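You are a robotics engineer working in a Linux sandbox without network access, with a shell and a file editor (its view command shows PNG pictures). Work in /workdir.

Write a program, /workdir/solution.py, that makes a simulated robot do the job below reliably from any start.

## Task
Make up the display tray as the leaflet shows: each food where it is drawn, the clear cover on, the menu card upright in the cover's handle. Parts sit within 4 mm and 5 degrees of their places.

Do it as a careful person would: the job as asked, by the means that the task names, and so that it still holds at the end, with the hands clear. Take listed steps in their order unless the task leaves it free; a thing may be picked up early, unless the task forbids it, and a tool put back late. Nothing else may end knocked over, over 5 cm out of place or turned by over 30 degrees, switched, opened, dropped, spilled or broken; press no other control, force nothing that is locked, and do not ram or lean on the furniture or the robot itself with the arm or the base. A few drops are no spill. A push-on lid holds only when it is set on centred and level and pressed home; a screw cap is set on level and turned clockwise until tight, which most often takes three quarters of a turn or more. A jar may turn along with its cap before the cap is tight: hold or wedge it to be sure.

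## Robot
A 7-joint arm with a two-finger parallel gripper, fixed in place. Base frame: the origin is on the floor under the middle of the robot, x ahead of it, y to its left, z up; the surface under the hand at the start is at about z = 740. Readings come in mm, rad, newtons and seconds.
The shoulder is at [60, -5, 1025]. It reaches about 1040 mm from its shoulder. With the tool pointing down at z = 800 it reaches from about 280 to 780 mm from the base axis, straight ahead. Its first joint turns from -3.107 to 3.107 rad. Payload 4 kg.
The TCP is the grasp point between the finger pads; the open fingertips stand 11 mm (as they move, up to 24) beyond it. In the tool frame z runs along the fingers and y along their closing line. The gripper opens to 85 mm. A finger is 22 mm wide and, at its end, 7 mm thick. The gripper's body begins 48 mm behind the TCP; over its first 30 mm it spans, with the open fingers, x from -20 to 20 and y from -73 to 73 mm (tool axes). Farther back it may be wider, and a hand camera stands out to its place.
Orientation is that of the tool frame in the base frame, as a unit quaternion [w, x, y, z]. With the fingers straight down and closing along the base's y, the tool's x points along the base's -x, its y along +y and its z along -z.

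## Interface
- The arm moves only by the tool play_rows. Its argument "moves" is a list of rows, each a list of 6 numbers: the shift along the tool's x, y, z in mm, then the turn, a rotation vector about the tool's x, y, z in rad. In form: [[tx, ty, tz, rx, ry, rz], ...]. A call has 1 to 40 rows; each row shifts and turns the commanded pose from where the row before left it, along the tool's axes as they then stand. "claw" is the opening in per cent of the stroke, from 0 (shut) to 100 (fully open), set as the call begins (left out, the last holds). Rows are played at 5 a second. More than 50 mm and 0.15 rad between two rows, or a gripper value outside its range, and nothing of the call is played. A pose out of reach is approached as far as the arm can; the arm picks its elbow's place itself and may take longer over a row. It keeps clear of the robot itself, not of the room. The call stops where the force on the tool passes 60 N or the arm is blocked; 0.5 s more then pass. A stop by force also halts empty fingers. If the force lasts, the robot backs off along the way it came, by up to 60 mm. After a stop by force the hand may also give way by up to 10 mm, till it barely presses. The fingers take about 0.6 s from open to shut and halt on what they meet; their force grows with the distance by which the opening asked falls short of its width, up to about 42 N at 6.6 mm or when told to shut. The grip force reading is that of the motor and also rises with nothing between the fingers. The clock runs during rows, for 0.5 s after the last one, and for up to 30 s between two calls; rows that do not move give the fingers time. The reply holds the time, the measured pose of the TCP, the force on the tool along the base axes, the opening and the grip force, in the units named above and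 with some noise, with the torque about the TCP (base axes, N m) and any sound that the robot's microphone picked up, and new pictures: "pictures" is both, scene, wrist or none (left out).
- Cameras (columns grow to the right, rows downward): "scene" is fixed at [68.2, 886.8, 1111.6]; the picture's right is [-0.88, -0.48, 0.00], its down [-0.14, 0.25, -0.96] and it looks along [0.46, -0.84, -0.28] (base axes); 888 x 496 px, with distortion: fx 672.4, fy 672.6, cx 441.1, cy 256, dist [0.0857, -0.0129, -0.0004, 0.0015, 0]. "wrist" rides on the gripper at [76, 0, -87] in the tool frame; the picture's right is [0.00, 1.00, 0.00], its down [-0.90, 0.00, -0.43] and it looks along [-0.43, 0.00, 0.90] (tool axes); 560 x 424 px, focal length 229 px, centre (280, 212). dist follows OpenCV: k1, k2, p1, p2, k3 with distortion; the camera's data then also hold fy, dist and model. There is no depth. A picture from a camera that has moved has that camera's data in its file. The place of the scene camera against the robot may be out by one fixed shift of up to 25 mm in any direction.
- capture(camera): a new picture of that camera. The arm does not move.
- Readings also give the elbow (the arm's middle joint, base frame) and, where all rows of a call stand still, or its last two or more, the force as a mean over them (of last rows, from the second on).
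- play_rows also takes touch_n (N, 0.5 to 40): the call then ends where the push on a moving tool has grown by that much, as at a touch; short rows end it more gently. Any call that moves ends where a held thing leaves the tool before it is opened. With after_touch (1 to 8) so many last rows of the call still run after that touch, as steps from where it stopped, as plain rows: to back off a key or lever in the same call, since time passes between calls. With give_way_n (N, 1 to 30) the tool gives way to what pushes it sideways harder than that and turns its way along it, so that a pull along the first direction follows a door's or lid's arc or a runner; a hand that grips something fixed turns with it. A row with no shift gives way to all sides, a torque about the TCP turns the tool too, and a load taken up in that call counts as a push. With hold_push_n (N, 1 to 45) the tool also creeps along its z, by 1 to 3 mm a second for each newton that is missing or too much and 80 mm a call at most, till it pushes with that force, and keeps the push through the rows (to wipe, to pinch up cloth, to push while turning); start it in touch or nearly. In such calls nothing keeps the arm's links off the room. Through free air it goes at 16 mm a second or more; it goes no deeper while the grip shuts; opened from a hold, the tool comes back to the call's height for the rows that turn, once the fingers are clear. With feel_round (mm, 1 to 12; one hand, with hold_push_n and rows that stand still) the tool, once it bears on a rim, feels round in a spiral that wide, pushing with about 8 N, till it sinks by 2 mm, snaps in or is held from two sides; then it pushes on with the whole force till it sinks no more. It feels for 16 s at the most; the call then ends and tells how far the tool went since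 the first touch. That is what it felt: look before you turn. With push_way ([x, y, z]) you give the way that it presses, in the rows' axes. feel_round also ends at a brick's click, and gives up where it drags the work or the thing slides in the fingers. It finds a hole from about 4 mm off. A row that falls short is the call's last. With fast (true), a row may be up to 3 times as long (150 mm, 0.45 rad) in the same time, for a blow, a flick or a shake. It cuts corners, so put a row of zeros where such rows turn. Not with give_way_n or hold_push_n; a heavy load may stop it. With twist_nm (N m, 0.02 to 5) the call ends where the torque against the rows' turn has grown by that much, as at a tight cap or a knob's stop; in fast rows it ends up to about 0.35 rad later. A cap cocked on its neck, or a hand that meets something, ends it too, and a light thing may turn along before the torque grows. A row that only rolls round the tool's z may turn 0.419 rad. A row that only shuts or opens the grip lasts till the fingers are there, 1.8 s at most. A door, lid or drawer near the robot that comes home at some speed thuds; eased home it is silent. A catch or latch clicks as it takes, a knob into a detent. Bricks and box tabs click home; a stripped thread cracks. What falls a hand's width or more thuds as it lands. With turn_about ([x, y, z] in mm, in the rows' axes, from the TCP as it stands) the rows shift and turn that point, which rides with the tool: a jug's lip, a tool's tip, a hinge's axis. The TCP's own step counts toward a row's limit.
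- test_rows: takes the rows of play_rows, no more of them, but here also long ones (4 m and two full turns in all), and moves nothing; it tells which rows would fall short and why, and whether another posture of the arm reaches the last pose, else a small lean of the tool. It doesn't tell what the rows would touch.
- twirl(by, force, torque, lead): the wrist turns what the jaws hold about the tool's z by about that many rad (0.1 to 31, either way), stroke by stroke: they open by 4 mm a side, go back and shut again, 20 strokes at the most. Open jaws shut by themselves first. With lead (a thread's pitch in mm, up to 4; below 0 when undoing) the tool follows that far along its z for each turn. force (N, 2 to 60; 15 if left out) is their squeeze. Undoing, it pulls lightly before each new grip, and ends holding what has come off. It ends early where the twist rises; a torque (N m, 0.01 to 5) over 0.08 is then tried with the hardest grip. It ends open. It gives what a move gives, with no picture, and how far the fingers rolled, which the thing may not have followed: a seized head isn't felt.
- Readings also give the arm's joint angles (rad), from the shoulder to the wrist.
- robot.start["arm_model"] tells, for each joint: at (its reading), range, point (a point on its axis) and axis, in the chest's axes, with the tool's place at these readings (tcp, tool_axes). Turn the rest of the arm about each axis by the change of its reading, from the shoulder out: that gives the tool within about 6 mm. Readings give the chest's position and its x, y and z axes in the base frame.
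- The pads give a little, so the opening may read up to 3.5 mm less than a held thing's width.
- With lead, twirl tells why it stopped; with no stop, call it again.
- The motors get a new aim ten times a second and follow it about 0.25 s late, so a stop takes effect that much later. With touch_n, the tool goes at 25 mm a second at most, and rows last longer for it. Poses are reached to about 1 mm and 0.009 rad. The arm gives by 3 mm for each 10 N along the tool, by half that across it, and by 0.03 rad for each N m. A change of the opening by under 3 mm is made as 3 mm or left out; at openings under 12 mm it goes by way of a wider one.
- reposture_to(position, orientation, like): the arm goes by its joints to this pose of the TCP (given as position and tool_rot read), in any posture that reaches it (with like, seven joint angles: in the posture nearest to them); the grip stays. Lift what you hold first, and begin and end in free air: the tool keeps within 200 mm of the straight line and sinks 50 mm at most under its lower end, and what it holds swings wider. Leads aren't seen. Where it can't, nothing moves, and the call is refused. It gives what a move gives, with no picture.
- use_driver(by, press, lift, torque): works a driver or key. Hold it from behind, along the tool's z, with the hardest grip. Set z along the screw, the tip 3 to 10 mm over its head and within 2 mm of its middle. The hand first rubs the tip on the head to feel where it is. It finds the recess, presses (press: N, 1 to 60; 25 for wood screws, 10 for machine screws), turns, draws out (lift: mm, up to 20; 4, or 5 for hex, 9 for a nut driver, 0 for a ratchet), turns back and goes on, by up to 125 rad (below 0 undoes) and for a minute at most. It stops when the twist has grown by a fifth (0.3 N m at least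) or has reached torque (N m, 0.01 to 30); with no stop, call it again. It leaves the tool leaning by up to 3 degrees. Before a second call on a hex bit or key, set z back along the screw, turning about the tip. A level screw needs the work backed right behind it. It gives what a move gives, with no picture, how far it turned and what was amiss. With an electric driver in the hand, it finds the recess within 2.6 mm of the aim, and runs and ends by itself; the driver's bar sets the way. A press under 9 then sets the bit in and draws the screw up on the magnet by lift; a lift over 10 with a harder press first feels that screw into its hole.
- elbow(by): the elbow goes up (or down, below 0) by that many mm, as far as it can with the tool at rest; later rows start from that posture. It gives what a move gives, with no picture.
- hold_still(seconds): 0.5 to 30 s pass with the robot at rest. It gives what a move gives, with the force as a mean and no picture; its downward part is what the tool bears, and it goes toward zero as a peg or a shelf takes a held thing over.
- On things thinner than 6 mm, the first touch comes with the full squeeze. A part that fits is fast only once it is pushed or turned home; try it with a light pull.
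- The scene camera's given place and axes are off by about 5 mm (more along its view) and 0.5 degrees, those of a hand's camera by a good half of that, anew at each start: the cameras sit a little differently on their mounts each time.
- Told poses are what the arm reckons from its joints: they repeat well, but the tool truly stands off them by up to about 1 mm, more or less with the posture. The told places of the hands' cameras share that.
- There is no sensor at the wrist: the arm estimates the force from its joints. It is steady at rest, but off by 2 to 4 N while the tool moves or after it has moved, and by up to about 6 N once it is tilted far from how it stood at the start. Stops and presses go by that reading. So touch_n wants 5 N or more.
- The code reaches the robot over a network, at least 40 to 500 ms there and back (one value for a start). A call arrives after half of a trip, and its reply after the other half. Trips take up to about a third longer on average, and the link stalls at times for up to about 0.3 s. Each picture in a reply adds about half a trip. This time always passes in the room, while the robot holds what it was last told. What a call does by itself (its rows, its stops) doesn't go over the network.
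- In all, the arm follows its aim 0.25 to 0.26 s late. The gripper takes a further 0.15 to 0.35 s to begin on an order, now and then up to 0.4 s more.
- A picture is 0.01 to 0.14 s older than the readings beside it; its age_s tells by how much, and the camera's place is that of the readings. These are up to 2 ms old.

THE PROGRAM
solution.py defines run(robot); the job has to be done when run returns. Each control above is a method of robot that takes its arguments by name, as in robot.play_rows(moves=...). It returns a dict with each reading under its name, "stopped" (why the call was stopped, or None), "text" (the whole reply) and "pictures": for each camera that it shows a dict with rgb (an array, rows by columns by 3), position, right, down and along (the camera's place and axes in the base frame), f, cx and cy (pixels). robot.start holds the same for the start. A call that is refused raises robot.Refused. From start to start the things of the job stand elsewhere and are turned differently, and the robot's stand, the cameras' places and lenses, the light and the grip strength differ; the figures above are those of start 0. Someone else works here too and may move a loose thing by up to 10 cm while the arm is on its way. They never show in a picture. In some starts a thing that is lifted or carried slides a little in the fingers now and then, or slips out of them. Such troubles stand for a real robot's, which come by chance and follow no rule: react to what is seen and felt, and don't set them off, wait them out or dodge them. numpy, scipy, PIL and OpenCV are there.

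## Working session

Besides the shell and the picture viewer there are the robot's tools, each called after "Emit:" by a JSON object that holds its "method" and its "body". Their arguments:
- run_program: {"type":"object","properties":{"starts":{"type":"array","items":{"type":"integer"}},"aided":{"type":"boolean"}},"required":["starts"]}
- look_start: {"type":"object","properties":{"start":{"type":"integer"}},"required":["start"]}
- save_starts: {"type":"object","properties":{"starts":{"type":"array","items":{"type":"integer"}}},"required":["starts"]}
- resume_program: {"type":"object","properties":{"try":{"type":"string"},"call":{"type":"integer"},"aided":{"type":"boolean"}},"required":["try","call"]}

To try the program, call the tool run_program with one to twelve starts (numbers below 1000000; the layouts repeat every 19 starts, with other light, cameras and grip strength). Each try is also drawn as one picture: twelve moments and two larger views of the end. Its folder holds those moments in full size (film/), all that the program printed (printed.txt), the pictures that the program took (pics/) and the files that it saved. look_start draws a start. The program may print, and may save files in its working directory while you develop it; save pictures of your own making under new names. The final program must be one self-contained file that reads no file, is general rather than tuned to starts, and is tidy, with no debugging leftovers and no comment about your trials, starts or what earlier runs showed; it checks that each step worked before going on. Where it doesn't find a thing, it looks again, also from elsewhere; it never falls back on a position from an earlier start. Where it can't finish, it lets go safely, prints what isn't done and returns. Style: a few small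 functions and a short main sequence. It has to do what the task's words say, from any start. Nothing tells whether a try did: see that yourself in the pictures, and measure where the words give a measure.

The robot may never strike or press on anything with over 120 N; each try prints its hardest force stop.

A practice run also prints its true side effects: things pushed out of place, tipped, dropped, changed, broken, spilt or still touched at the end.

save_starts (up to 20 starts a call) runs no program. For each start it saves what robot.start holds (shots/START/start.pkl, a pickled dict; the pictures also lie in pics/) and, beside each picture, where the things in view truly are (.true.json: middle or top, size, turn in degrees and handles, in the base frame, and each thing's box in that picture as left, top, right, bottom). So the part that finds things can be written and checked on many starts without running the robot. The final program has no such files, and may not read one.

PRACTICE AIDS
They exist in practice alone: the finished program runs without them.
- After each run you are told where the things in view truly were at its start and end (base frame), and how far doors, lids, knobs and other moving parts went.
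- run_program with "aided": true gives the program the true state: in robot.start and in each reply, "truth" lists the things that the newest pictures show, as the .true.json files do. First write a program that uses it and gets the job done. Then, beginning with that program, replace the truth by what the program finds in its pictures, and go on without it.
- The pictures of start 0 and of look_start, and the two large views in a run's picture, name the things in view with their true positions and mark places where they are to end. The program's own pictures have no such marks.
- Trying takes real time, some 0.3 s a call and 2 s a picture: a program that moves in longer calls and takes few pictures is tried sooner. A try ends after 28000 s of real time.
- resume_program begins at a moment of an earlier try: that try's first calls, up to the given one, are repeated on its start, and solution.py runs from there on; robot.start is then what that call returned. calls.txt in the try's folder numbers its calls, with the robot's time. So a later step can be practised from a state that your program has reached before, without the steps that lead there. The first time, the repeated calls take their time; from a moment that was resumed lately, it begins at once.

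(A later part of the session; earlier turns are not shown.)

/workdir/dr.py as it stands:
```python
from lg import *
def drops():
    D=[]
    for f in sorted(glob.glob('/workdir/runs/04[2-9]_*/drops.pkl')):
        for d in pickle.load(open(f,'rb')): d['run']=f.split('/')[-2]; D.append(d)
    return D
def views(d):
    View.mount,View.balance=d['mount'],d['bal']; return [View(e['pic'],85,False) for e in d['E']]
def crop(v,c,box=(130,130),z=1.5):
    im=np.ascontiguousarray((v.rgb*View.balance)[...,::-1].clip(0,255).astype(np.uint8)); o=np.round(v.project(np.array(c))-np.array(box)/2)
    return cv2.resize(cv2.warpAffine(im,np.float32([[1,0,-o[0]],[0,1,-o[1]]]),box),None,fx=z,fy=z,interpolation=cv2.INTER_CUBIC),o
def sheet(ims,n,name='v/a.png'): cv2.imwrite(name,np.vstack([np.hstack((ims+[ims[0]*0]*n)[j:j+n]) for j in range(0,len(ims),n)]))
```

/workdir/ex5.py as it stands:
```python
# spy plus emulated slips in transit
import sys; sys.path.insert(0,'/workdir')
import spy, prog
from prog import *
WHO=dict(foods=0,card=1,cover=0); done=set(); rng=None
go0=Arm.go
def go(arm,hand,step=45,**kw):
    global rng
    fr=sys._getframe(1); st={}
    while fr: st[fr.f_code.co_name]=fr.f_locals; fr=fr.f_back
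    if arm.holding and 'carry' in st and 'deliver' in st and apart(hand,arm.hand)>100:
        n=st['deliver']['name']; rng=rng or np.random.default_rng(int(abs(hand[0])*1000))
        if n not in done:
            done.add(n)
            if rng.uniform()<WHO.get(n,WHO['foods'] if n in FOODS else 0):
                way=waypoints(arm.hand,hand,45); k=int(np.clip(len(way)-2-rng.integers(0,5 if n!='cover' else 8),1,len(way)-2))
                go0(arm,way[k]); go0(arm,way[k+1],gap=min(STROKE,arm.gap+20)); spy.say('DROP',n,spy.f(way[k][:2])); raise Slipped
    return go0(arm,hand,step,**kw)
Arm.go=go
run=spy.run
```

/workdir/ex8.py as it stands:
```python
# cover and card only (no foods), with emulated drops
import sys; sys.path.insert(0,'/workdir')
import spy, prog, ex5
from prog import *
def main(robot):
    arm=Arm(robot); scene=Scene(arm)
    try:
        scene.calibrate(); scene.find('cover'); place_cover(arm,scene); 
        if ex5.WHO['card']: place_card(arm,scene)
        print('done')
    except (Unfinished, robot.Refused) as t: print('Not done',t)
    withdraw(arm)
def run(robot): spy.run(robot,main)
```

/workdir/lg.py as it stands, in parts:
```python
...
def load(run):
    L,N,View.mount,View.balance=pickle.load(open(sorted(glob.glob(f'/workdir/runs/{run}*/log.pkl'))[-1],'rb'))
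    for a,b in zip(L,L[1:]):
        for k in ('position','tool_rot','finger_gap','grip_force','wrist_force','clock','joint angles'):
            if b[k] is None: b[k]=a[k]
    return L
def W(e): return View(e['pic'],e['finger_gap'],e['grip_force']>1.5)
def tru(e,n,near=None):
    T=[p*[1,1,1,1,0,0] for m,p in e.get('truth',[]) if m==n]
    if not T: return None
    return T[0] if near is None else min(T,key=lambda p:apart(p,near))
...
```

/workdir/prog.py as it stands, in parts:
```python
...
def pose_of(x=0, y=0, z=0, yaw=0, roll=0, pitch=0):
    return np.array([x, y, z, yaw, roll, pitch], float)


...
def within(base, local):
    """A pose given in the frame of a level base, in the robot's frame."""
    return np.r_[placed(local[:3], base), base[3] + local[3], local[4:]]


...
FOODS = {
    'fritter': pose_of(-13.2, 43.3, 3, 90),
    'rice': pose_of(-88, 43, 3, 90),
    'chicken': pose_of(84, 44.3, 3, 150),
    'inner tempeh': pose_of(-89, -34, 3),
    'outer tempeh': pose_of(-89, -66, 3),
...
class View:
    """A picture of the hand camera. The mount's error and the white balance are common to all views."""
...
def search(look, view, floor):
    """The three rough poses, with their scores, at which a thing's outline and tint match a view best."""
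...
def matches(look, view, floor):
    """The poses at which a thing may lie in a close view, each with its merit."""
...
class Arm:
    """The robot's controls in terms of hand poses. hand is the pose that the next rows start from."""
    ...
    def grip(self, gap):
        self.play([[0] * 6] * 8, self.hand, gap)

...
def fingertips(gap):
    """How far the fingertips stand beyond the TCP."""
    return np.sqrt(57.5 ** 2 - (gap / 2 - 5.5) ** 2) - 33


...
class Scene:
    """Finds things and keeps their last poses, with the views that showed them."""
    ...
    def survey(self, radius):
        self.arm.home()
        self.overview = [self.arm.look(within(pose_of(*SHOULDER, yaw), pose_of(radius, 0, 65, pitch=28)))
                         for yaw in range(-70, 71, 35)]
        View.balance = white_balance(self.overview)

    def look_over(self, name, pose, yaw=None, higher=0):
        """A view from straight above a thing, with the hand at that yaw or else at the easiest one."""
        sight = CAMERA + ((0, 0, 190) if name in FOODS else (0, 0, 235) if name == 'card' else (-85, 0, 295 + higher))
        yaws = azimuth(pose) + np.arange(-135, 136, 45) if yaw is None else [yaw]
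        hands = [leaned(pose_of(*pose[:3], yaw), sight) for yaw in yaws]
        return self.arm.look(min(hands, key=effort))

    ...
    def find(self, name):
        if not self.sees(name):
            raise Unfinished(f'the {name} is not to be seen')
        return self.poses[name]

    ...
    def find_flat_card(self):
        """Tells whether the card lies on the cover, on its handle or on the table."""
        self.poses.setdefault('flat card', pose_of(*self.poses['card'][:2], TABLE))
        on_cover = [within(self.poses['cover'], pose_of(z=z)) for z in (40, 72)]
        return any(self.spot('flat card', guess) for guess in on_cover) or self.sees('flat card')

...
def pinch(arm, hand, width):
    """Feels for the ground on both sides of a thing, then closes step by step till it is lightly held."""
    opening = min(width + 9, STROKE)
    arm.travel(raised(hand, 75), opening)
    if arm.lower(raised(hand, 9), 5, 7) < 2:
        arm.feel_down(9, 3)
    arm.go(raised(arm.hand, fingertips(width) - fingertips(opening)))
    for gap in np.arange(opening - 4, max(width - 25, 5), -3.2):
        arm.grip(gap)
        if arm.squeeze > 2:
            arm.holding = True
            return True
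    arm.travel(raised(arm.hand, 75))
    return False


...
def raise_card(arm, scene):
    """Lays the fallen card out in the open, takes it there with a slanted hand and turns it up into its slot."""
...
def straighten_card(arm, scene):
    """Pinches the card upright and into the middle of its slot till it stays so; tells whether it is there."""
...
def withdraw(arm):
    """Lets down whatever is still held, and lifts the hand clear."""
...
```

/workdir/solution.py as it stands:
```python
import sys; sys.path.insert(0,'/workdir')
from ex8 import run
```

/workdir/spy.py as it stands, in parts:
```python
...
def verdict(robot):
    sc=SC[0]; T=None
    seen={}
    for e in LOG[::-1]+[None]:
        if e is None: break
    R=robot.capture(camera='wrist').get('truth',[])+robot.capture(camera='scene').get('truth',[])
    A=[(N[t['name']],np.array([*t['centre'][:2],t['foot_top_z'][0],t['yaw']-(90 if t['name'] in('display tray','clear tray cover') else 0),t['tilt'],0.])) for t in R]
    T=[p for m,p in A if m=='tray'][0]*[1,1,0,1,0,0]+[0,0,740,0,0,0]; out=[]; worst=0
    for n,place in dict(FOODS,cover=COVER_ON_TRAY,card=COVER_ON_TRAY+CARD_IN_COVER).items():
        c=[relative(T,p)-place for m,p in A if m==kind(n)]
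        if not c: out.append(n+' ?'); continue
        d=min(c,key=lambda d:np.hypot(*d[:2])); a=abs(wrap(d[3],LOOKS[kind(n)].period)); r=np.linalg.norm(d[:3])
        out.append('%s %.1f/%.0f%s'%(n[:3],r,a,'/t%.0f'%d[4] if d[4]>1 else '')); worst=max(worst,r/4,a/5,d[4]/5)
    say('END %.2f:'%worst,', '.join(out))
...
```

Emit:
{"method": "run_program", "body": {"starts": [1,2], "aided": true}}

```text
start 1: the program ran to its end; ended at 806 s after 426 calls; force stops 0; side effects: none; picture: runs/048_start1/film.png
truly, at the start (base frame, mm): display tray middle [555.0, -120.0, 763.0], turned -92.0 degrees; rice block middle [565.0, 280.0, 763.0], turned 22.0 degrees; vegetable fritter middle [599.0, 206.0, 755.0], turned -48.0 degrees; fried chicken piece middle [626.0, 129.0, 759.0], turned 29.0 degrees; tempeh finger middle [461.0, 259.0, 753.0], turned 20.0 degrees; tempeh finger middle [484.0, 210.0, 753.0], turned 25.0 degrees; corn round middle [506.0, 150.0, 761.0], turned -68.0 degrees; watermelon block middle [536.0, 84.0, 757.0], turned -72.0 degrees; clear tray cover middle [624.0, -451.0, 776.0], turned -114.0 degrees; menu card middle [764.0, 63.0, 778.0], turned -58.0 degrees
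truly, at the end (base frame, mm): display tray middle [555.0, -120.0, 763.0], turned -92.0 degrees; rice block middle [565.0, 280.0, 763.0], turned 22.0 degrees; vegetable fritter middle [599.0, 206.0, 755.0], turned -48.0 degrees; fried chicken piece middle [626.0, 129.0, 759.0], turned 29.0 degrees; tempeh finger middle [461.0, 259.0, 753.0], turned 20.0 degrees; tempeh finger middle [484.0, 210.0, 753.0], turned 25.0 degrees; corn round middle [506.0, 150.0, 761.0], turned -68.0 degrees; watermelon block middle [536.0, 84.0, 757.0], turned -72.0 degrees; clear tray cover middle [556.0, -120.0, 813.0], turned -92.0 degrees; menu card middle [624.0, -418.0, 741.0], turned 0.0 degrees; portion pan middle [547.0, 188.0, 746.0], turned -68.0 degrees; card stand middle [765.0, 63.0, 751.0], turned 32.0 degrees
52 DROP card (579 -99)
56 move failed card 30.8
62 card None true (-74.8 251.5 -95.0 90.0)
70 grip (0 0 0) w63 laid (0 0) room -0
109 pinch False dz 77.5 40.5 0.0
115 card None true (-74.8 251.5 -95.0 90.0)
121 grip (0 0 0) w63 laid (0 0) room 2
160 pinch False dz 77.4 39.6 0.0
166 card None true (-76.2 263.5 -95.0 90.0)
172 grip (0 0 0) w60 laid (0 0) room 3
211 pinch False dz 77.3 36.3 0.1
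217 card None true (-76.2 263.5 -95.0 90.0)
223 grip (0 0 0) w60 laid (0 0) room 4
262 pinch False dz 77.3 34.7 0.0
268 card None true (-76.6 272.5 -95.0 90.0)
274 grip (180 0 0) w60 laid (0 -0) room 8
310 pinch True dz 2.3 42.8 2.1
320 card None true (-76.8 279.5 -95.0 90.0)
326 grip (180 0 0) w60 laid (0 -0) room 7
365 pinch False dz 77.3 36.3 0.1
371 card None true (-78.1 288.4 -95.0 90.0)
377 grip (0 0 0) w60 laid (0 0) room 9
413 pinch True dz 2.3 43.7 2.4
423 card None true (-78.4 295.4 -95.0 90.0)
Not done the card is not in the handle
424 END 113.14: fri 371.1/44, ric 452.5/66, chi 329.8/61, inn 339.8/27, out 312.6/27, mel 164.7/70, cor 224.8/2, cov 1.0/0, car 320.3/2/t90

start 2: the program ran to its end; ended at 862 s after 427 calls; force stops 0; side effects: none; picture: runs/048_start2/film.png
truly, at the start (base frame, mm): display tray middle [379.0, -482.0, 763.0], turned 90.0 degrees; rice block middle [741.0, -213.0, 763.0], turned -43.0 degrees; vegetable fritter middle [688.0, -276.0, 755.0], turned -113.0 degrees; fried chicken piece middle [630.0, -332.0, 759.0], turned -36.0 degrees; tempeh finger middle [678.0, -128.0, 753.0], turned -45.0 degrees; tempeh finger middle [643.0, -169.0, 753.0], turned -40.0 degrees; corn round middle [598.0, -215.0, 761.0], turned -133.0 degrees; watermelon block middle [551.0, -269.0, 757.0], turned -137.0 degrees; clear tray cover middle [95.0, -750.0, 776.0], turned -131.0 degrees; menu card middle [722.0, -384.0, 778.0], turned -145.0 degrees
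truly, at the end (base frame, mm): display tray middle [379.0, -482.0, 763.0], turned 90.0 degrees; rice block middle [741.0, -213.0, 763.0], turned -43.0 degrees; vegetable fritter middle [688.0, -276.0, 755.0], turned -113.0 degrees; fried chicken piece middle [627.0, -330.0, 759.0], turned -49.0 degrees; tempeh finger middle [678.0, -128.0, 753.0], turned -45.0 degrees; tempeh finger middle [643.0, -169.0, 753.0], turned -40.0 degrees; corn round middle [598.0, -215.0, 761.0], turned -133.0 degrees; watermelon block middle [551.0, -269.0, 757.0], turned -137.0 degrees; clear tray cover middle [381.0, -482.0, 813.0], turned -90.0 degrees; menu card middle [683.0, -405.0, 763.0], turned 37.0 degrees
53 DROP card (566 -426)
57 move failed card 30.7
63 card None true (-302.0 -77.0 -73.0 90.0)
83 survey 480
85 grip (220 0 0) w62 laid (-0 -0) room 557
111 pinch False dz 108.3 38.4 0.0
117 card None true (-302.0 -77.0 -73.0 90.0)
123 grip (310 2 6) w71 laid (2 6) room 74
162 pinch False dz 77.9 47.7 0.0
168 card None true (-302.0 -77.0 -73.0 90.0)
186 survey 480
188 grip (40 0 0) w62 laid (-0 -0) room 534
214 pinch False dz 108.0 38.4 0.1
220 card None true (-302.0 -77.0 -73.0 90.0)
226 grip (40 -6 2) w62 laid (-6 2) room 683
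265 pinch False dz 77.0 38.1 0.1
271 card None true (-302.0 -77.0 -73.0 90.0)
277 grip (220 0 0) w63 laid (-0 -0) room 595
316 pinch False dz 77.4 38.8 0.1
322 card None true (-302.0 -77.0 -73.0 90.0)
328 grip (220 6 -2) w64 laid (6 -2) room 639
367 pinch False dz 77.1 40.0 0.1
373 card None true (-302.0 -77.0 -73.0 90.0)
379 grip (220 0 0) w63 laid (-0 -0) room 594
418 pinch False dz 77.4 38.8 0.0
424 card None true (-302.0 -77.0 -73.0 90.0)
Not done the card is not in the handle
425 END 129.48: fri 361.0/157, ric 503.6/47, chi 196.2/161, inn 495.0/40, out 517.9/40, mel 276.7/43, cor 386.1/8, cov 2.0/0, car 322.0/37/t90
```

```bash
cd /workdir && cat > t30.py <<'E'
from lg import *
L=load('048_start1')
for i in list(range(83,110))+list(range(303,315)):
    e=L[i-1]; print(i,e['stack'][-3:][0][:9],e['position'],e['finger_gap'],e['grip_force'],e['wrist_force'],'tips %.1f'%(e['position'][2]-fingertips(e['finger_gap'])),(e['stopped'] or '')[15:40])
E
python3 t30.py | cut -c1-150
```

```text
83 go [622.6, -373.4, 835.4] 72.5 0.0 [0.0, 1.1, -0.5] tips 819.8 
84 go [621.3, -374.1, 769.1] 72.5 0.0 [-0.9, 1.4, 1.4] tips 753.5 
85 pinch [621.3, -374.0, 768.4] 72.5 0.0 [-0.8, 1.0, 2.1] tips 752.8 
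86 pinch [621.4, -374.2, 767.2] 72.5 0.1 [-0.9, 1.0, 2.3] tips 751.6 
87 pinch [621.5, -374.2, 767.3] 72.5 0.0 [-1.0, 0.9, 2.3] tips 751.7 
88 pinch [621.5, -374.1, 766.2] 72.5 0.0 [-1.0, 0.6, 2.3] tips 750.6 
89 pinch [621.4, -374.1, 765.2] 72.5 0.0 [-0.9, 0.3, 1.7] tips 749.6 
90 pinch [621.5, -374.1, 765.3] 72.5 0.1 [-0.8, 0.4, 1.6] tips 749.7 
91 pinch [621.5, -374.1, 764.3] 72.5 0.0 [-1.0, 0.1, 1.7] tips 748.7 
92 pinch [621.7, -374.3, 763.2] 72.5 0.0 [-0.8, 0.3, 1.8] tips 747.6 
93 pinch [621.7, -374.3, 763.3] 72.5 0.2 [-0.8, 0.3, 1.8] tips 747.7 
94 pinch [621.5, -374.0, 762.2] 72.5 0.3 [0.1, 0.1, 1.4] tips 746.6 
95 pinch [621.7, -374.1, 761.1] 72.5 0.0 [0.4, 0.0, 1.6] tips 745.5 
96 pinch [621.5, -374.1, 760.0] 72.5 0.0 [0.6, -0.4, 2.2] tips 744.4 
97 pinch [621.5, -374.1, 760.2] 72.5 0.1 [0.6, -0.5, 2.3] tips 744.6 
98 go [621.7, -374.2, 762.6] 72.5 0.0 [0.9, 0.7, 0.0] tips 747.0 
99 pinch [621.7, -374.2, 762.6] 68.3 0.0 [0.9, 0.6, 0.0] tips 745.7 
100 pinch [621.7, -374.2, 762.5] 65.1 0.0 [0.8, 0.6, 0.0] tips 744.8 
101 pinch [621.7, -374.2, 762.5] 62.3 0.1 [0.8, 0.6, 0.0] tips 744.0 
102 pinch [621.7, -374.2, 762.5] 59.1 0.0 [0.8, 0.5, 0.0] tips 743.3 
103 pinch [621.7, -374.2, 762.5] 55.2 0.0 [0.8, 0.5, 0.0] tips 742.4 
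104 pinch [621.8, -374.2, 762.9] 52.4 0.2 [1.6, 0.7, 0.4] tips 742.3 
105 pinch [622.1, -374.5, 764.3] 45.3 0.1 [0.4, 0.6, 3.0] tips 742.4 
106 pinch [622.1, -374.5, 764.3] 45.3 0.0 [0.4, 0.8, 3.0] tips 742.4 
107 pinch [622.0, -373.9, 764.7] 40.5 1.1 [0.3, 1.0, 3.3] tips 742.1 
108 pinch [622.0, -374.0, 764.7] 40.5 0.4 [0.3, 0.9, 3.3] tips 742.1 
109 go [621.1, -373.8, 837.5] 40.5 0.0 [1.3, -0.4, 0.7] tips 814.9 
303 pinch [623.2, -396.1, 761.2] 64.9 0.0 [0.2, -1.3, 0.3] tips 743.4 
304 pinch [623.2, -396.1, 761.2] 62.1 0.1 [0.2, -1.4, 0.2] tips 742.7 
305 pinch [623.2, -396.0, 761.2] 58.9 0.1 [0.1, -1.0, 0.1] tips 741.9 
306 pinch [623.4, -395.9, 762.0] 56.4 0.9 [0.7, -1.1, 1.3] tips 742.2 
307 pinch [622.9, -395.2, 762.9] 51.5 1.1 [0.2, 0.0, 2.3] tips 742.1 
308 pinch [623.6, -396.0, 763.5] 49.2 0.1 [-0.4, 0.5, 6.0] tips 742.3 
309 pinch [623.1, -396.0, 764.3] 42.8 1.6 [-0.2, 0.7, 6.0] tips 742.0 
310 pinch [623.2, -396.0, 764.3] 42.8 2.1 [-0.1, 0.7, 6.0] tips 742.0 
311 go [622.9, -396.1, 810.6] 42.1 0.1 [0.3, -0.1, -0.3] tips 788.2 
312 go [623.6, -395.4, 810.8] 42.1 0.1 [0.2, 0.0, 0.4] tips 788.4 
313 watching: [623.6, -395.4, 810.8] 51.3 0.1 [0.1, 0.0, 0.5] tips 789.9 
314 go [623.1, -395.5, 871.4] 51.3 0.0 [-0.5, 1.2, -0.6] tips 850.5 
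```

```bash
cd /workdir && sed -i 's/        arm.feel_down(9, 3)/        arm.feel_down(17, 3)/' prog.py && grep -n "feel_down(" prog.py; grep -n "" runs/048_start1/calls.txt | sed -n 60,64p; cat > ex9.py <<'E'
# resume with a fallen card
import sys; sys.path.insert(0,'/workdir')
import spy, prog
from prog import *
def main(robot):
    arm=Arm(robot); scene=Scene(arm)
    try:
        scene.survey(480); scene.find('cover'); scene.poses['tray']=scene.poses['cover']*[1,1,0,1,0,0]+[0,0,740,0,0,0]; scene.find('card')
        for attempt in range(3):
            if scene.find_flat_card(): raise_card(arm,scene)
            if straighten_card(arm,scene): print('done'); break
    except (Unfinished, robot.Refused) as t: print('Not done',t)
    withdraw(arm)
def run(robot): spy.run(robot,main)
E
printf "import sys; sys.path.insert(0,'/workdir')\nfrom ex9 import run\n" > solution.py
```

```text
558:    def feel_down(self, depth, force):
863:        arm.feel_down(17, 3)
944:    met = arm.lower(raised(within(source, touch), 5), 5, 6) < 2 and arm.feel_down(depth, force)
60:60 134.7 s capture
61:61 136.4 s play_rows
62:62 136.6 s capture
63:63 138.3 s play_rows
64:64 138.4 s capture
```

Emit:
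{"method": "resume_program", "body": {"try": "048_start1", "call": 62, "aided": true}}

```text
start 1: the program ran to its end; ended at 588 s after 239 calls; force stops 0; side effects: none; picture: runs/049_start1/film.png
truly, at the start (base frame, mm): display tray middle [555.0, -120.0, 763.0], turned -92.0 degrees; rice block middle [565.0, 280.0, 763.0], turned 22.0 degrees; vegetable fritter middle [599.0, 206.0, 755.0], turned -48.0 degrees; fried chicken piece middle [626.0, 129.0, 759.0], turned 29.0 degrees; tempeh finger middle [461.0, 259.0, 753.0], turned 20.0 degrees; tempeh finger middle [484.0, 210.0, 753.0], turned 25.0 degrees; corn round middle [506.0, 150.0, 761.0], turned -68.0 degrees; watermelon block middle [536.0, 84.0, 757.0], turned -72.0 degrees; clear tray cover middle [624.0, -451.0, 776.0], turned -114.0 degrees; menu card middle [764.0, 63.0, 778.0], turned -58.0 degrees
truly, at the end (base frame, mm): display tray middle [555.0, -120.0, 763.0], turned -92.0 degrees; rice block middle [565.0, 280.0, 763.0], turned 22.0 degrees; vegetable fritter middle [599.0, 206.0, 755.0], turned -48.0 degrees; fried chicken piece middle [626.0, 129.0, 759.0], turned 29.0 degrees; tempeh finger middle [461.0, 259.0, 753.0], turned 20.0 degrees; tempeh finger middle [484.0, 210.0, 753.0], turned 25.0 degrees; corn round middle [506.0, 150.0, 761.0], turned -68.0 degrees; watermelon block middle [536.0, 84.0, 757.0], turned -72.0 degrees; clear tray cover middle [557.0, -119.0, 813.0], turned -92.0 degrees; menu card middle [556.0, -118.0, 865.0], turned 178.0 degrees; portion pan middle [547.0, 188.0, 746.0], turned -68.0 degrees; card stand middle [765.0, 63.0, 751.0], turned 32.0 degrees
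34 survey 480
36 grip (180 0 0) w63 laid (0 -0) room 3
75 pinch True dz 0.2 60.0 3.5
112 pinch True dz 0.1 69.9 3.3
116 unconfirmed cover
126 find cover (4.7 -0.8 -0.2 0) 
130 card None true (16.3 47.6 -18.0 90.0)
134 grip (90 0 0) w71 laid (0 -0) room 52
172 pinch True dz -1.9 69.9 3.1
207 pinch True dz -0.0 69.9 17.2
211 unconfirmed cover
217 blocked
222 blocked
232 find cover (4.5 -1.5 -0.2 0.1) 
236 card (-0.5 -0.5 0.1 -2.6) true (1.0 -1.0 0.0 2.0)
done
237 END 113.14: fri 371.1/44, ric 452.5/66, chi 329.8/61, inn 339.8/27, out 312.6/27, mel 164.7/70, cor 224.8/2, cov 2.2/0, car 2.2/0/t2
```

```bash
cd /workdir && printf "import sys; sys.path.insert(0,'/workdir')\nfrom ex8 import run\n" > solution.py; python3 - <<'E'
s=open('/workdir/ex5.py').read()
s=s.replace("rng.integers(0,5 if n!='cover' else 8)","rng.integers(0,{'cover':8,'card':3}.get(n,5))")
open('/workdir/ex5.py','w').write(s)
s=open('/workdir/spy.py').read()
s=s.replace("        if not c: out.append(n+' ?'); continue\n","        if not c: out.append(n+' ?'); continue\n        if n in FOODS and n not in sc.poses: continue\n")
open('/workdir/spy.py','w').write(s)
E
```

```text
(no output)
```

Emit:
{"method": "run_program", "body": {"starts": [3,4,5,6], "aided": true}}

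```text
start 3: the program ran to its end; ended at 1003 s after 489 calls; force stops 0; side effects: none; picture: runs/050_start3/film.png
truly, at the start (base frame, mm): display tray middle [595.0, -70.0, 763.0], turned -95.0 degrees; rice block middle [571.0, 429.0, 763.0], turned 1.0 degrees; vegetable fritter middle [576.0, 347.0, 755.0], turned -69.0 degrees; fried chicken piece middle [574.0, 266.0, 759.0], turned 8.0 degrees; tempeh finger middle [467.0, 446.0, 753.0], turned -1.0 degrees; tempeh finger middle [470.0, 393.0, 753.0], turned 4.0 degrees; corn round middle [469.0, 328.0, 761.0], turned -89.0 degrees; watermelon block middle [473.0, 257.0, 757.0], turned -93.0 degrees; clear tray cover middle [640.0, -391.0, 776.0], turned 98.0 degrees; menu card middle [783.0, 185.0, 778.0], turned -88.0 degrees
truly, at the end (base frame, mm): display tray middle [595.0, -70.0, 763.0], turned -95.0 degrees; rice block middle [571.0, 429.0, 763.0], turned 1.0 degrees; vegetable fritter middle [576.0, 347.0, 755.0], turned -69.0 degrees; fried chicken piece middle [574.0, 266.0, 759.0], turned 8.0 degrees; tempeh finger middle [467.0, 446.0, 753.0], turned -1.0 degrees; tempeh finger middle [470.0, 393.0, 753.0], turned 4.0 degrees; corn round middle [469.0, 328.0, 761.0], turned -89.0 degrees; watermelon block middle [473.0, 257.0, 757.0], turned -93.0 degrees; clear tray cover middle [595.0, -69.0, 813.0], turned 85.0 degrees; menu card middle [488.0, 5.0, 819.0], turned -8.0 degrees; card stand middle [784.0, 185.0, 751.0], turned 3.0 degrees; portion pan middle [521.0, 350.0, 746.0], turned -89.0 degrees; leaflet middle [929.0, -10.0, 873.0], turned -90.0 degrees
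52 DROP card (611 -49)
56 move failed card 30.8
62 card None true (-113.0 64.4 -18.0 90.0)
80 survey 480
98 survey 390
106 no card at (597 -69)
118 survey 480
128 move failed card 34.7
134 card None true (-113.0 64.4 -18.0 90.0)
152 survey 480
170 survey 390
186 move failed card 34.7
192 card None true (-113.0 64.4 -18.0 90.0)
210 survey 480
228 survey 390
244 move failed card 34.7
250 card None true (-113.0 64.4 -18.0 90.0)
268 survey 480
286 survey 390
302 move failed card 34.7
308 card None true (-113.0 64.4 -18.0 90.0)
326 survey 480
344 survey 390
360 move failed card 34.7
366 card None true (-113.0 64.4 -18.0 90.0)
384 survey 480
402 survey 390
420 move failed card 34.7
426 card None true (-113.0 64.4 -18.0 90.0)
444 survey 480
462 survey 390
480 move failed card 34.7
486 card None true (-113.0 64.4 -18.0 90.0)
Not done the card is not in the handle
487 END 32.98: cov 1.0/0, car 131.9/3/t90

start 4: the program ran to its end; ended at 1174 s after 545 calls; force stops 0; side effects: none; picture: runs/050_start4/film.png
truly, at the start (base frame, mm): display tray middle [511.0, -93.0, 763.0], turned 73.0 degrees; rice block middle [551.0, 345.0, 763.0], turned 22.0 degrees; vegetable fritter middle [585.0, 271.0, 755.0], turned -48.0 degrees; fried chicken piece middle [612.0, 194.0, 759.0], turned 29.0 degrees; tempeh finger middle [447.0, 323.0, 753.0], turned 20.0 degrees; tempeh finger middle [470.0, 274.0, 753.0], turned 25.0 degrees; corn round middle [492.0, 214.0, 761.0], turned -68.0 degrees; watermelon block middle [522.0, 148.0, 757.0], turned -72.0 degrees; clear tray cover middle [589.0, -445.0, 776.0], turned -28.0 degrees; menu card middle [770.0, 27.0, 778.0], turned -97.0 degrees
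truly, at the end (base frame, mm): display tray middle [511.0, -93.0, 763.0], turned 73.0 degrees; rice block middle [551.0, 345.0, 763.0], turned 22.0 degrees; vegetable fritter middle [585.0, 271.0, 755.0], turned -48.0 degrees; fried chicken piece middle [612.0, 194.0, 759.0], turned 29.0 degrees; tempeh finger middle [447.0, 323.0, 753.0], turned 20.0 degrees; tempeh finger middle [470.0, 274.0, 753.0], turned 25.0 degrees; corn round middle [492.0, 214.0, 761.0], turned -68.0 degrees; watermelon block middle [522.0, 148.0, 757.0], turned -72.0 degrees; clear tray cover middle [511.0, -93.0, 813.0], turned 73.0 degrees; menu card middle [511.0, -94.0, 865.0], turned -17.0 degrees; portion pan middle [533.0, 253.0, 746.0], turned -68.0 degrees; card stand middle [771.0, 26.0, 751.0], turned -7.0 degrees
52 DROP card (559 -71)
56 move failed card 30.8
62 card None true (-1.9 13.0 -18.0 10.0)
80 survey 480
96 survey 390
104 no card at (542 -78)
116 survey 480
126 move failed card 34.8
132 card None true (-5.5 59.0 -18.0 90.0)
136 grip (260 0 0) w76 laid (0 -0) room 32
175 pinch True dz -2.3 73.2 2.5
201 pinch False dz 142.0 46.0 0.1
207 card None true (114.3 -360.3 -95.0 90.0)
213 grip (40 0 0) w63 laid (-0 -0) room 355
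252 pinch True dz -3.1 61.2 5.9
287 pinch True dz 0.1 69.9 32.4
288 ! main ['go', 'carry', 'deliver:flat card'] 4: the held thing left the tool; the commande [] (326 -515 783) 64.0
299 card None true (-46.1 -451.2 -95.0 90.0)
305 grip (300 0 0) w63 laid (0 -0) room 495
341 pinch True dz -1.1 61.2 4.2
374 pinch True dz 1.5 69.9 32.0
375 ! main ['go', 'carry', 'deliver:flat card'] 4: the held thing left the tool; the commande [] (491 -383 784) 64.7
386 card None true (71.0 -273.2 -95.0 90.0)
392 grip (310 0 0) w63 laid (0 -0) room 93
431 pinch True dz 0.0 60.1 18.6
434 ! main ['go', 'travel', 'lay_out:flat card'] 5: the held thing left the tool; the commande [] (349 -505 889) 57.6
443 card None true (-44.6 -456.0 -95.0 90.0)
451 grip (290 0 0) w61 laid (0 -0) room 915
488 pinch True dz -1.9 60.5 7.6
525 pinch True dz 0.2 69.9 4.7
542 card (0.6 -0.3 0 2.8) true (0.3 -1.0 0.0 3.0)
done
543 END 0.60: cov 0.0/0, car 1.0/0/t3

start 5: the program ran to its end; ended at 328 s after 171 calls; force stops 0; side effects: none; picture: runs/050_start5/film.png
truly, at the start (base frame, mm): display tray middle [579.0, 43.0, 763.0], turned -86.0 degrees; rice block middle [624.0, 433.0, 763.0], turned -14.0 degrees; vegetable fritter middle [608.0, 353.0, 755.0], turned -84.0 degrees; fried chicken piece middle [585.0, 275.0, 759.0], turned -7.0 degrees; tempeh finger middle [528.0, 477.0, 753.0], turned -16.0 degrees; tempeh finger middle [517.0, 424.0, 753.0], turned -11.0 degrees; corn round middle [500.0, 362.0, 761.0], turned -104.0 degrees; watermelon block middle [485.0, 292.0, 757.0], turned -108.0 degrees; clear tray cover middle [484.0, -294.0, 776.0], turned 111.0 degrees; menu card middle [734.0, 353.0, 778.0], turned -99.0 degrees
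truly, at the end (base frame, mm): display tray middle [579.0, 43.0, 763.0], turned -86.0 degrees; rice block middle [624.0, 433.0, 763.0], turned -14.0 degrees; vegetable fritter middle [608.0, 353.0, 755.0], turned -84.0 degrees; fried chicken piece middle [585.0, 275.0, 759.0], turned -7.0 degrees; tempeh finger middle [528.0, 477.0, 753.0], turned -16.0 degrees; tempeh finger middle [517.0, 424.0, 753.0], turned -11.0 degrees; corn round middle [500.0, 362.0, 761.0], turned -104.0 degrees; watermelon block middle [485.0, 292.0, 757.0], turned -108.0 degrees; clear tray cover middle [578.0, 42.0, 813.0], turned 94.0 degrees; menu card middle [578.0, 42.0, 865.0], turned 4.0 degrees; portion pan middle [555.0, 369.0, 746.0], turned -104.0 degrees; card stand middle [735.0, 353.0, 751.0], turned -9.0 degrees; leaflet middle [883.0, -24.0, 873.0], turned -84.0 degrees
52 DROP card (612 115)
56 move failed card 30.7
62 card None true (-42.1 43.0 -18.0 90.0)
66 grip (100 0 0) w74 laid (0 -0) room 76
102 pinch True dz -0.3 72.2 2.8
140 pinch True dz -2.0 69.9 3.2
156 card (-1.7 -0.3 0.1 -4.5) true (1.9 -2.1 0.0 5.0)
168 card (-0.2 0.5 0.0 0.4) true (0.0 0.0 0.0 0.0)
done
169 END 0.35: cov 1.4/0, car 1.4/0

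start 6: the program ran to its end; ended at 723 s after 355 calls; force stops 0; side effects: none; picture: runs/050_start6/film.png
truly, at the start (base frame, mm): display tray middle [655.0, 158.0, 763.0], turned -94.0 degrees; rice block middle [591.0, 548.0, 763.0], turned 16.0 degrees; vegetable fritter middle [617.0, 471.0, 755.0], turned -54.0 degrees; fried chicken piece middle [635.0, 392.0, 759.0], turned 23.0 degrees; tempeh finger middle [485.0, 539.0, 753.0], turned 14.0 degrees; tempeh finger middle [502.0, 487.0, 753.0], turned 19.0 degrees; corn round middle [518.0, 425.0, 761.0], turned -74.0 degrees; watermelon block middle [540.0, 357.0, 757.0], turned -78.0 degrees; clear tray cover middle [682.0, -291.0, 776.0], turned -73.0 degrees; menu card middle [759.0, 345.0, 778.0], turned -98.0 degrees
truly, at the end (base frame, mm): display tray middle [657.0, 158.0, 763.0], turned -94.0 degrees; rice block middle [591.0, 548.0, 763.0], turned 16.0 degrees; vegetable fritter middle [617.0, 471.0, 755.0], turned -54.0 degrees; fried chicken piece middle [635.0, 392.0, 759.0], turned 23.0 degrees; tempeh finger middle [485.0, 539.0, 753.0], turned 14.0 degrees; tempeh finger middle [502.0, 487.0, 753.0], turned 19.0 degrees; corn round middle [518.0, 425.0, 761.0], turned -74.0 degrees; watermelon block middle [540.0, 357.0, 757.0], turned -78.0 degrees; clear tray cover middle [659.0, 158.0, 813.0], turned -94.0 degrees; menu card middle [659.0, 158.0, 865.0], turned -4.0 degrees; card stand middle [763.0, 344.0, 751.0], turned -8.0 degrees; portion pan middle [563.0, 459.0, 746.0], turned -74.0 degrees; leaflet middle [929.0, 90.0, 873.0], turned -90.0 degrees
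53 DROP card (675 199)
57 move failed card 30.8
63 card None true (-88.5 -38.3 -18.0 90.0)
67 grip (20 0 0) w70 laid (-0 -0) room 32
105 pinch True dz -1.3 70.0 19.0
108 ! main ['go', 'travel', 'lay_out:flat card'] 11: the held thing left the tool; the command [] (631 -280 885) 66.4
117 card None true (-33.2 388.6 -95.0 90.0)
135 survey 480
137 grip (230 0 0) w64 laid (0 -0) room 662
177 pinch True dz -3.8 61.2 5.8
189 card None true (204.1 479.4 -95.0 90.0)
195 grip (80 0 0) w70 laid (0 -0) room 2105
234 pinch True dz -0.0 70.4 19.1
237 ! main ['go', 'travel', 'lay_out:flat card'] 14: the held thing left the tool; the command [] (625 -149 885) 66.4
246 card None true (3.9 303.0 -95.0 90.0)
252 grip (260 0 0) w60 laid (0 -0) room 983
288 pinch True dz -1.2 60.1 11.1
323 pinch True dz -0.0 70.0 2.3
340 card (-0.5 1.1 0.1 5.3) true (-0.9 -2.1 0.0 5.0)
352 card (0.2 0.3 0.0 -0.5) true (0.0 0.0 0.0 1.0)
done
353 END 0.50: cov 2.0/0, car 2.0/0
```

```bash
cd /workdir && cat > t38.py <<'E'
from dr import *
L=load('050_start3'); ims=[]
for i in (64,66,73):
    e=L[i-1]
    if 'pic' not in e: continue
    v=W(e); t=tru(e,'card'); 
    for z in (817,):
        print(i,[ (round(s,2),np.round(p[:4]).tolist()) for s,p in search(LOOKS['flat card'],v,z)],[(round(m,2),np.round(p[:4]).tolist()) for m,p in matches(LOOKS['flat card'],v,z)],t)
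    ims.append(np.ascontiguousarray((v.rgb*View.balance)[:330,:,::-1].clip(0,255).astype(np.uint8)))
sheet(ims[:2],2,'tmp.png')
E
python3 t38.py | sed 's/np.float64//g'
```

```text
64 [(0.65, [771.0, 141.0, 817.0, 92.0]), (0.6, [585.0, -114.0, 817.0, 87.0]), (0.55, [677.0, -154.0, 817.0, 173.0])] [((0.98), [587.0, -115.0, 817.0, 85.0]), ((1.0), [583.0, -114.0, 817.0, 265.0]), ((0.91), [680.0, -158.0, 817.0, 355.0])] [488.   5. 817.  -8.   0.   0.]
66 [(0.7, [773.0, 144.0, 817.0, 271.0]), (0.69, [493.0, 26.0, 817.0, 355.0]), (0.62, [521.0, 23.0, 817.0, 175.0])] [((1.44), [491.0, 28.0, 817.0, 532.0]), ((1.02), [539.0, 21.0, 817.0, 174.0])] [488.   5. 817.  -8.   0.   0.]
```

View /workdir/tmp.png

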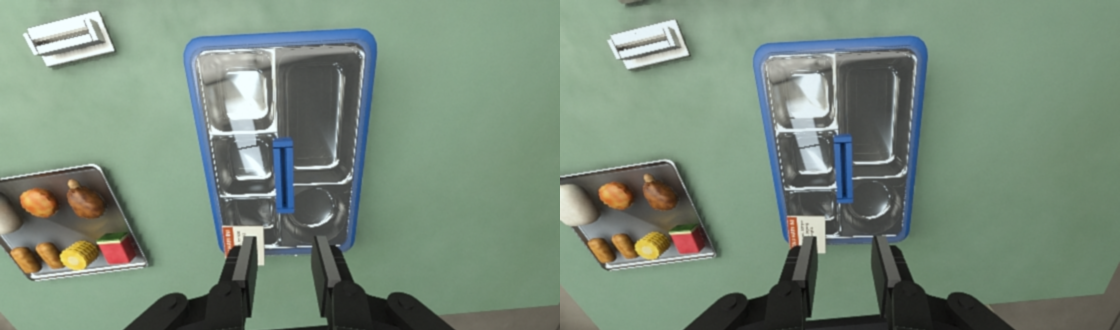

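```bash
cd /workdir && python3 - <<'E'
s=open('prog.py').read()
def rep(a,b,n=1):
    global s
    assert s.count(a)==n,(s.count(a),a)
    s=s.replace(a,b)
rep("(0, 0, 235) if name == 'card' else","(0, 0, 235) if 'card' in name else")
rep("on_cover = [within(self.poses['cover'], pose_of(z=z)) for z in (40, 72)]","on_cover = [within(self.poses['cover'], pose_of(x, 0, z)) for x, z in ((80, 40), (-80, 40), (0, 72))]")
rep('''        arm.grip(gap)
        if arm.squeeze > 2:
''','''        arm.grip(gap)
        if arm.squeeze > 12:
            for eased in (arm.gap + 2, arm.gap - 2):
                arm.grip(eased)
        if arm.squeeze > 2:
''')
open('prog.py','w').write(s)
E
sed -i 's/^WHO=.*; done/WHO=dict(foods=0,card=0,cover=1); done/' ex5.py
```

```text
(no output)
```

Emit:
{"method": "run_program", "body": {"starts": [7,8,9,10,11,12], "aided": true}}

```text
start 7: the program ran to its end; ended at 186 s after 71 calls; force stops 0; side effects: none; picture: runs/051_start7/film.png
truly, at the start (base frame, mm): display tray middle [681.0, -112.0, 763.0], turned -176.0 degrees; rice block middle [622.0, 304.0, 763.0], turned 7.0 degrees; vegetable fritter middle [635.0, 223.0, 755.0], turned -63.0 degrees; fried chicken piece middle [641.0, 142.0, 759.0], turned 14.0 degrees; tempeh finger middle [516.0, 311.0, 753.0], turned 5.0 degrees; tempeh finger middle [525.0, 257.0, 753.0], turned 10.0 degrees; corn round middle [531.0, 194.0, 761.0], turned -83.0 degrees; watermelon block middle [542.0, 122.0, 757.0], turned -87.0 degrees; clear tray cover middle [569.0, -470.0, 776.0], turned 93.0 degrees; menu card middle [750.0, 177.0, 778.0], turned -105.0 degrees; portion pan middle [580.0, 220.0, 746.0], turned -83.0 degrees
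truly, at the end (base frame, mm): display tray middle [682.0, -111.0, 763.0], turned -177.0 degrees; rice block middle [622.0, 304.0, 763.0], turned 7.0 degrees; vegetable fritter middle [635.0, 223.0, 755.0], turned -63.0 degrees; fried chicken piece middle [641.0, 142.0, 759.0], turned 14.0 degrees; tempeh finger middle [516.0, 311.0, 753.0], turned 5.0 degrees; tempeh finger middle [525.0, 257.0, 753.0], turned 10.0 degrees; corn round middle [531.0, 194.0, 761.0], turned -83.0 degrees; watermelon block middle [542.0, 122.0, 757.0], turned -87.0 degrees; clear tray cover middle [645.0, -208.0, 808.0], turned 32.0 degrees; menu card middle [750.0, 177.0, 778.0], turned -105.0 degrees; leaflet middle [919.0, -214.0, 873.0], turned -88.0 degrees
32 DROP cover (641 -240)
36 move failed cover 50.4
38 no cover at (649 -215)
50 survey 480
52 no cover at (656 -211)
54 no cover at (696 -86)
66 survey 390
68 no cover at (663 -212)
Not done the cover is not to be seen
69 END 77.11: cov 110.9/29/t12, car 308.4/18/t2

start 8: the program ran to its end; ended at 198 s after 87 calls; force stops 0; side effects: none; picture: runs/051_start8/film.png
truly, at the start (base frame, mm): display tray middle [540.0, 45.0, 763.0], turned 68.0 degrees; rice block middle [585.0, 510.0, 763.0], turned 2.0 degrees; vegetable fritter middle [592.0, 429.0, 755.0], turned -68.0 degrees; fried chicken piece middle [591.0, 347.0, 759.0], turned 9.0 degrees; tempeh finger middle [480.0, 526.0, 753.0], turned 0.0 degrees; tempeh finger middle [484.0, 472.0, 753.0], turned 5.0 degrees; corn round middle [485.0, 408.0, 761.0], turned -88.0 degrees; watermelon block middle [490.0, 336.0, 757.0], turned -92.0 degrees; clear tray cover middle [650.0, -312.0, 776.0], turned 80.0 degrees; menu card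 middle [704.0, 389.0, 778.0], turned -116.0 degrees; portion pan middle [536.0, 430.0, 746.0], turned -88.0 degrees
truly, at the end (base frame, mm): display tray middle [540.0, 46.0, 763.0], turned 68.0 degrees; rice block middle [585.0, 510.0, 763.0], turned 2.0 degrees; vegetable fritter middle [592.0, 429.0, 755.0], turned -68.0 degrees; fried chicken piece middle [591.0, 347.0, 759.0], turned 9.0 degrees; tempeh finger middle [480.0, 526.0, 753.0], turned 0.0 degrees; tempeh finger middle [484.0, 472.0, 753.0], turned 5.0 degrees; corn round middle [485.0, 408.0, 761.0], turned -88.0 degrees; watermelon block middle [490.0, 336.0, 757.0], turned -92.0 degrees; clear tray cover middle [539.0, 48.0, 813.0], turned 68.0 degrees; menu card middle [704.0, 389.0, 778.0], turned -116.0 degrees; leaflet middle [897.0, 61.0, 873.0], turned -91.0 degrees
32 DROP cover (615 -192)
36 move failed cover 50.4
38 no cover at (603 -153)
50 survey 480
52 no cover at (607 -140)
64 survey 390
66 find cover (-1.2 8.6 28.3 0.8) tilt 11
done
85 END 97.50: cov 2.2/0, car 390.0/86/t2

start 9: the program ran to its end; ended at 130 s after 61 calls; force stops 0; side effects: none; picture: runs/051_start9/film.png
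truly, at the start (base frame, mm): display tray middle [625.0, -115.0, 763.0], turned 91.0 degrees; rice block middle [568.0, 266.0, 763.0], turned 0.0 degrees; vegetable fritter middle [572.0, 184.0, 755.0], turned -70.0 degrees; fried chicken piece middle [568.0, 103.0, 759.0], turned 7.0 degrees; tempeh finger middle [464.0, 285.0, 753.0], turned -2.0 degrees; tempeh finger middle [466.0, 231.0, 753.0], turned 3.0 degrees; corn round middle [464.0, 167.0, 761.0], turned -90.0 degrees; watermelon block middle [467.0, 95.0, 757.0], turned -94.0 degrees; clear tray cover middle [560.0, -478.0, 776.0], turned 39.0 degrees; menu card middle [706.0, 165.0, 778.0], turned -87.0 degrees; portion pan middle [516.0, 187.0, 746.0], turned -90.0 degrees
truly, at the end (base frame, mm): display tray middle [625.0, -115.0, 763.0], turned 91.0 degrees; rice block middle [568.0, 266.0, 763.0], turned 0.0 degrees; vegetable fritter middle [572.0, 184.0, 755.0], turned -70.0 degrees; fried chicken piece middle [568.0, 103.0, 759.0], turned 7.0 degrees; tempeh finger middle [464.0, 285.0, 753.0], turned -2.0 degrees; tempeh finger middle [466.0, 231.0, 753.0], turned 3.0 degrees; corn round middle [464.0, 167.0, 761.0], turned -90.0 degrees; watermelon block middle [467.0, 95.0, 757.0], turned -94.0 degrees; clear tray cover middle [625.0, -114.0, 813.0], turned 91.0 degrees; menu card middle [706.0, 165.0, 778.0], turned -87.0 degrees; leaflet middle [916.0, -91.0, 873.0], turned -90.0 degrees; card stand middle [708.0, 165.0, 751.0], turned 3.0 degrees; portion pan middle [516.0, 187.0, 746.0], turned -90.0 degrees
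32 DROP cover (582 -357)
36 move failed cover 50.4
40 find cover (-0.2 7.5 22.7 0) tilt 12
done
59 END 76.05: cov 1.0/0, car 304.2/88/t2

start 10: the program ran to its end; ended at 209 s after 95 calls; force stops 0; side effects: none; picture: runs/051_start10/film.png
truly, at the start (base frame, mm): display tray middle [682.0, -83.0, 763.0], turned 176.0 degrees; rice block middle [648.0, 379.0, 763.0], turned 12.0 degrees; vegetable fritter middle [669.0, 300.0, 755.0], turned -58.0 degrees; fried chicken piece middle [682.0, 220.0, 759.0], turned 19.0 degrees; tempeh finger middle [542.0, 377.0, 753.0], turned 10.0 degrees; tempeh finger middle [556.0, 324.0, 753.0], turned 15.0 degrees; corn round middle [567.0, 261.0, 761.0], turned -78.0 degrees; watermelon block middle [585.0, 191.0, 757.0], turned -82.0 degrees; clear tray cover middle [575.0, -455.0, 776.0], turned -149.0 degrees; menu card middle [790.0, 249.0, 778.0], turned -90.0 degrees
truly, at the end (base frame, mm): display tray middle [682.0, -82.0, 763.0], turned 176.0 degrees; rice block middle [648.0, 379.0, 763.0], turned 12.0 degrees; vegetable fritter middle [669.0, 300.0, 755.0], turned -58.0 degrees; fried chicken piece middle [682.0, 220.0, 759.0], turned 19.0 degrees; tempeh finger middle [542.0, 377.0, 753.0], turned 10.0 degrees; tempeh finger middle [556.0, 324.0, 753.0], turned 15.0 degrees; corn round middle [567.0, 261.0, 761.0], turned -78.0 degrees; watermelon block middle [585.0, 191.0, 757.0], turned -82.0 degrees; clear tray cover middle [681.0, -81.0, 813.0], turned 176.0 degrees; menu card middle [790.0, 249.0, 778.0], turned -90.0 degrees; leaflet middle [972.0, -75.0, 873.0], turned -91.0 degrees; card stand middle [791.0, 249.0, 751.0], turned 0.0 degrees
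33 DROP cover (610 -332)
37 move failed cover 50.3
39 no cover at (622 -290)
51 survey 480
53 no cover at (631 -301)
57 find cover (4.5 -3.2 31.3 -0.4) tilt 10
done
93 END 89.72: cov 1.4/0, car 358.9/4/t2

start 11: the program ran to its end; ended at 253 s after 108 calls; force stops 0; side effects: none; picture: runs/051_start11/film.png
truly, at the start (base frame, mm): display tray middle [625.0, 19.0, 763.0], turned 165.0 degrees; rice block middle [674.0, 440.0, 763.0], turned -19.0 degrees; vegetable fritter middle [651.0, 362.0, 755.0], turned -89.0 degrees; fried chicken piece middle [620.0, 286.0, 759.0], turned -12.0 degrees; tempeh finger middle [583.0, 493.0, 753.0], turned -21.0 degrees; tempeh finger middle [567.0, 441.0, 753.0], turned -16.0 degrees; corn round middle [544.0, 381.0, 761.0], turned -109.0 degrees; watermelon block middle [522.0, 313.0, 757.0], turned -113.0 degrees; clear tray cover middle [694.0, -365.0, 776.0], turned -124.0 degrees; menu card middle [840.0, 301.0, 778.0], turned -89.0 degrees; portion pan middle [600.0, 383.0, 746.0], turned -109.0 degrees
truly, at the end (base frame, mm): display tray middle [625.0, 21.0, 763.0], turned 165.0 degrees; rice block middle [674.0, 440.0, 763.0], turned -19.0 degrees; vegetable fritter middle [651.0, 362.0, 755.0], turned -89.0 degrees; fried chicken piece middle [620.0, 286.0, 759.0], turned -12.0 degrees; tempeh finger middle [583.0, 493.0, 753.0], turned -21.0 degrees; tempeh finger middle [567.0, 441.0, 753.0], turned -16.0 degrees; corn round middle [544.0, 381.0, 761.0], turned -109.0 degrees; watermelon block middle [522.0, 313.0, 757.0], turned -113.0 degrees; clear tray cover middle [624.0, 20.0, 813.0], turned 165.0 degrees; menu card middle [840.0, 301.0, 778.0], turned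 -89.0 degrees; leaflet middle [977.0, 43.0, 873.0], turned -90.0 degrees; card stand middle [841.0, 301.0, 751.0], turned 1.0 degrees; portion pan middle [600.0, 383.0, 746.0], turned -109.0 degrees
32 DROP cover (664 -206)
36 move failed cover 49.7
38 no cover at (658 -174)
50 survey 480
52 no cover at (672 -187)
63 ! main ['go', 'travel', 'look']  [('out of reach', 'row 4 (row 4: the arm would meet the rob')] (280 300 1090) 49.7
65 home
68 survey 390
70 find cover (5.0 -0.9 25.0 0.1) tilt 9
done
106 END 90.90: cov 1.4/0, car 363.6/16/t2

start 12: the program ran to its end; ended at 186 s after 70 calls; force stops 0; side effects: none; picture: runs/051_start12/film.png
truly, at the start (base frame, mm): display tray middle [526.0, 45.0, 763.0], turned -101.0 degrees; rice block middle [541.0, 474.0, 763.0], turned 18.0 degrees; vegetable fritter middle [570.0, 398.0, 755.0], turned -52.0 degrees; fried chicken piece middle [591.0, 319.0, 759.0], turned 25.0 degrees; tempeh finger middle [436.0, 460.0, 753.0], turned 16.0 degrees; tempeh finger middle [455.0, 410.0, 753.0], turned 21.0 degrees; corn round middle [473.0, 348.0, 761.0], turned -72.0 degrees; watermelon block middle [497.0, 281.0, 757.0], turned -76.0 degrees; clear tray cover middle [629.0, -380.0, 776.0], turned 61.0 degrees; menu card middle [742.0, 265.0, 778.0], turned -109.0 degrees
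truly, at the end (base frame, mm): display tray middle [527.0, 46.0, 763.0], turned -101.0 degrees; rice block middle [541.0, 474.0, 763.0], turned 18.0 degrees; vegetable fritter middle [570.0, 398.0, 755.0], turned -52.0 degrees; fried chicken piece middle [591.0, 319.0, 759.0], turned 25.0 degrees; tempeh finger middle [436.0, 460.0, 753.0], turned 16.0 degrees; tempeh finger middle [455.0, 410.0, 753.0], turned 21.0 degrees; corn round middle [473.0, 348.0, 761.0], turned -72.0 degrees; watermelon block middle [497.0, 281.0, 757.0], turned -76.0 degrees; clear tray cover middle [540.0, -28.0, 813.0], turned 75.0 degrees; menu card middle [742.0, 265.0, 778.0], turned -109.0 degrees; leaflet middle [928.0, 48.0, 873.0], turned -99.0 degrees; card stand middle [743.0, 265.0, 751.0], turned -19.0 degrees
33 DROP cover (547 -41)
37 move failed cover 50.4
39 no cover at (537 1)
51 survey 480
53 no cover at (542 -17)
65 survey 390
67 no cover at (541 -16)
Not done the cover is not to be seen
68 END 79.75: cov 84.7/4/t13, car 319.0/82/t2
```

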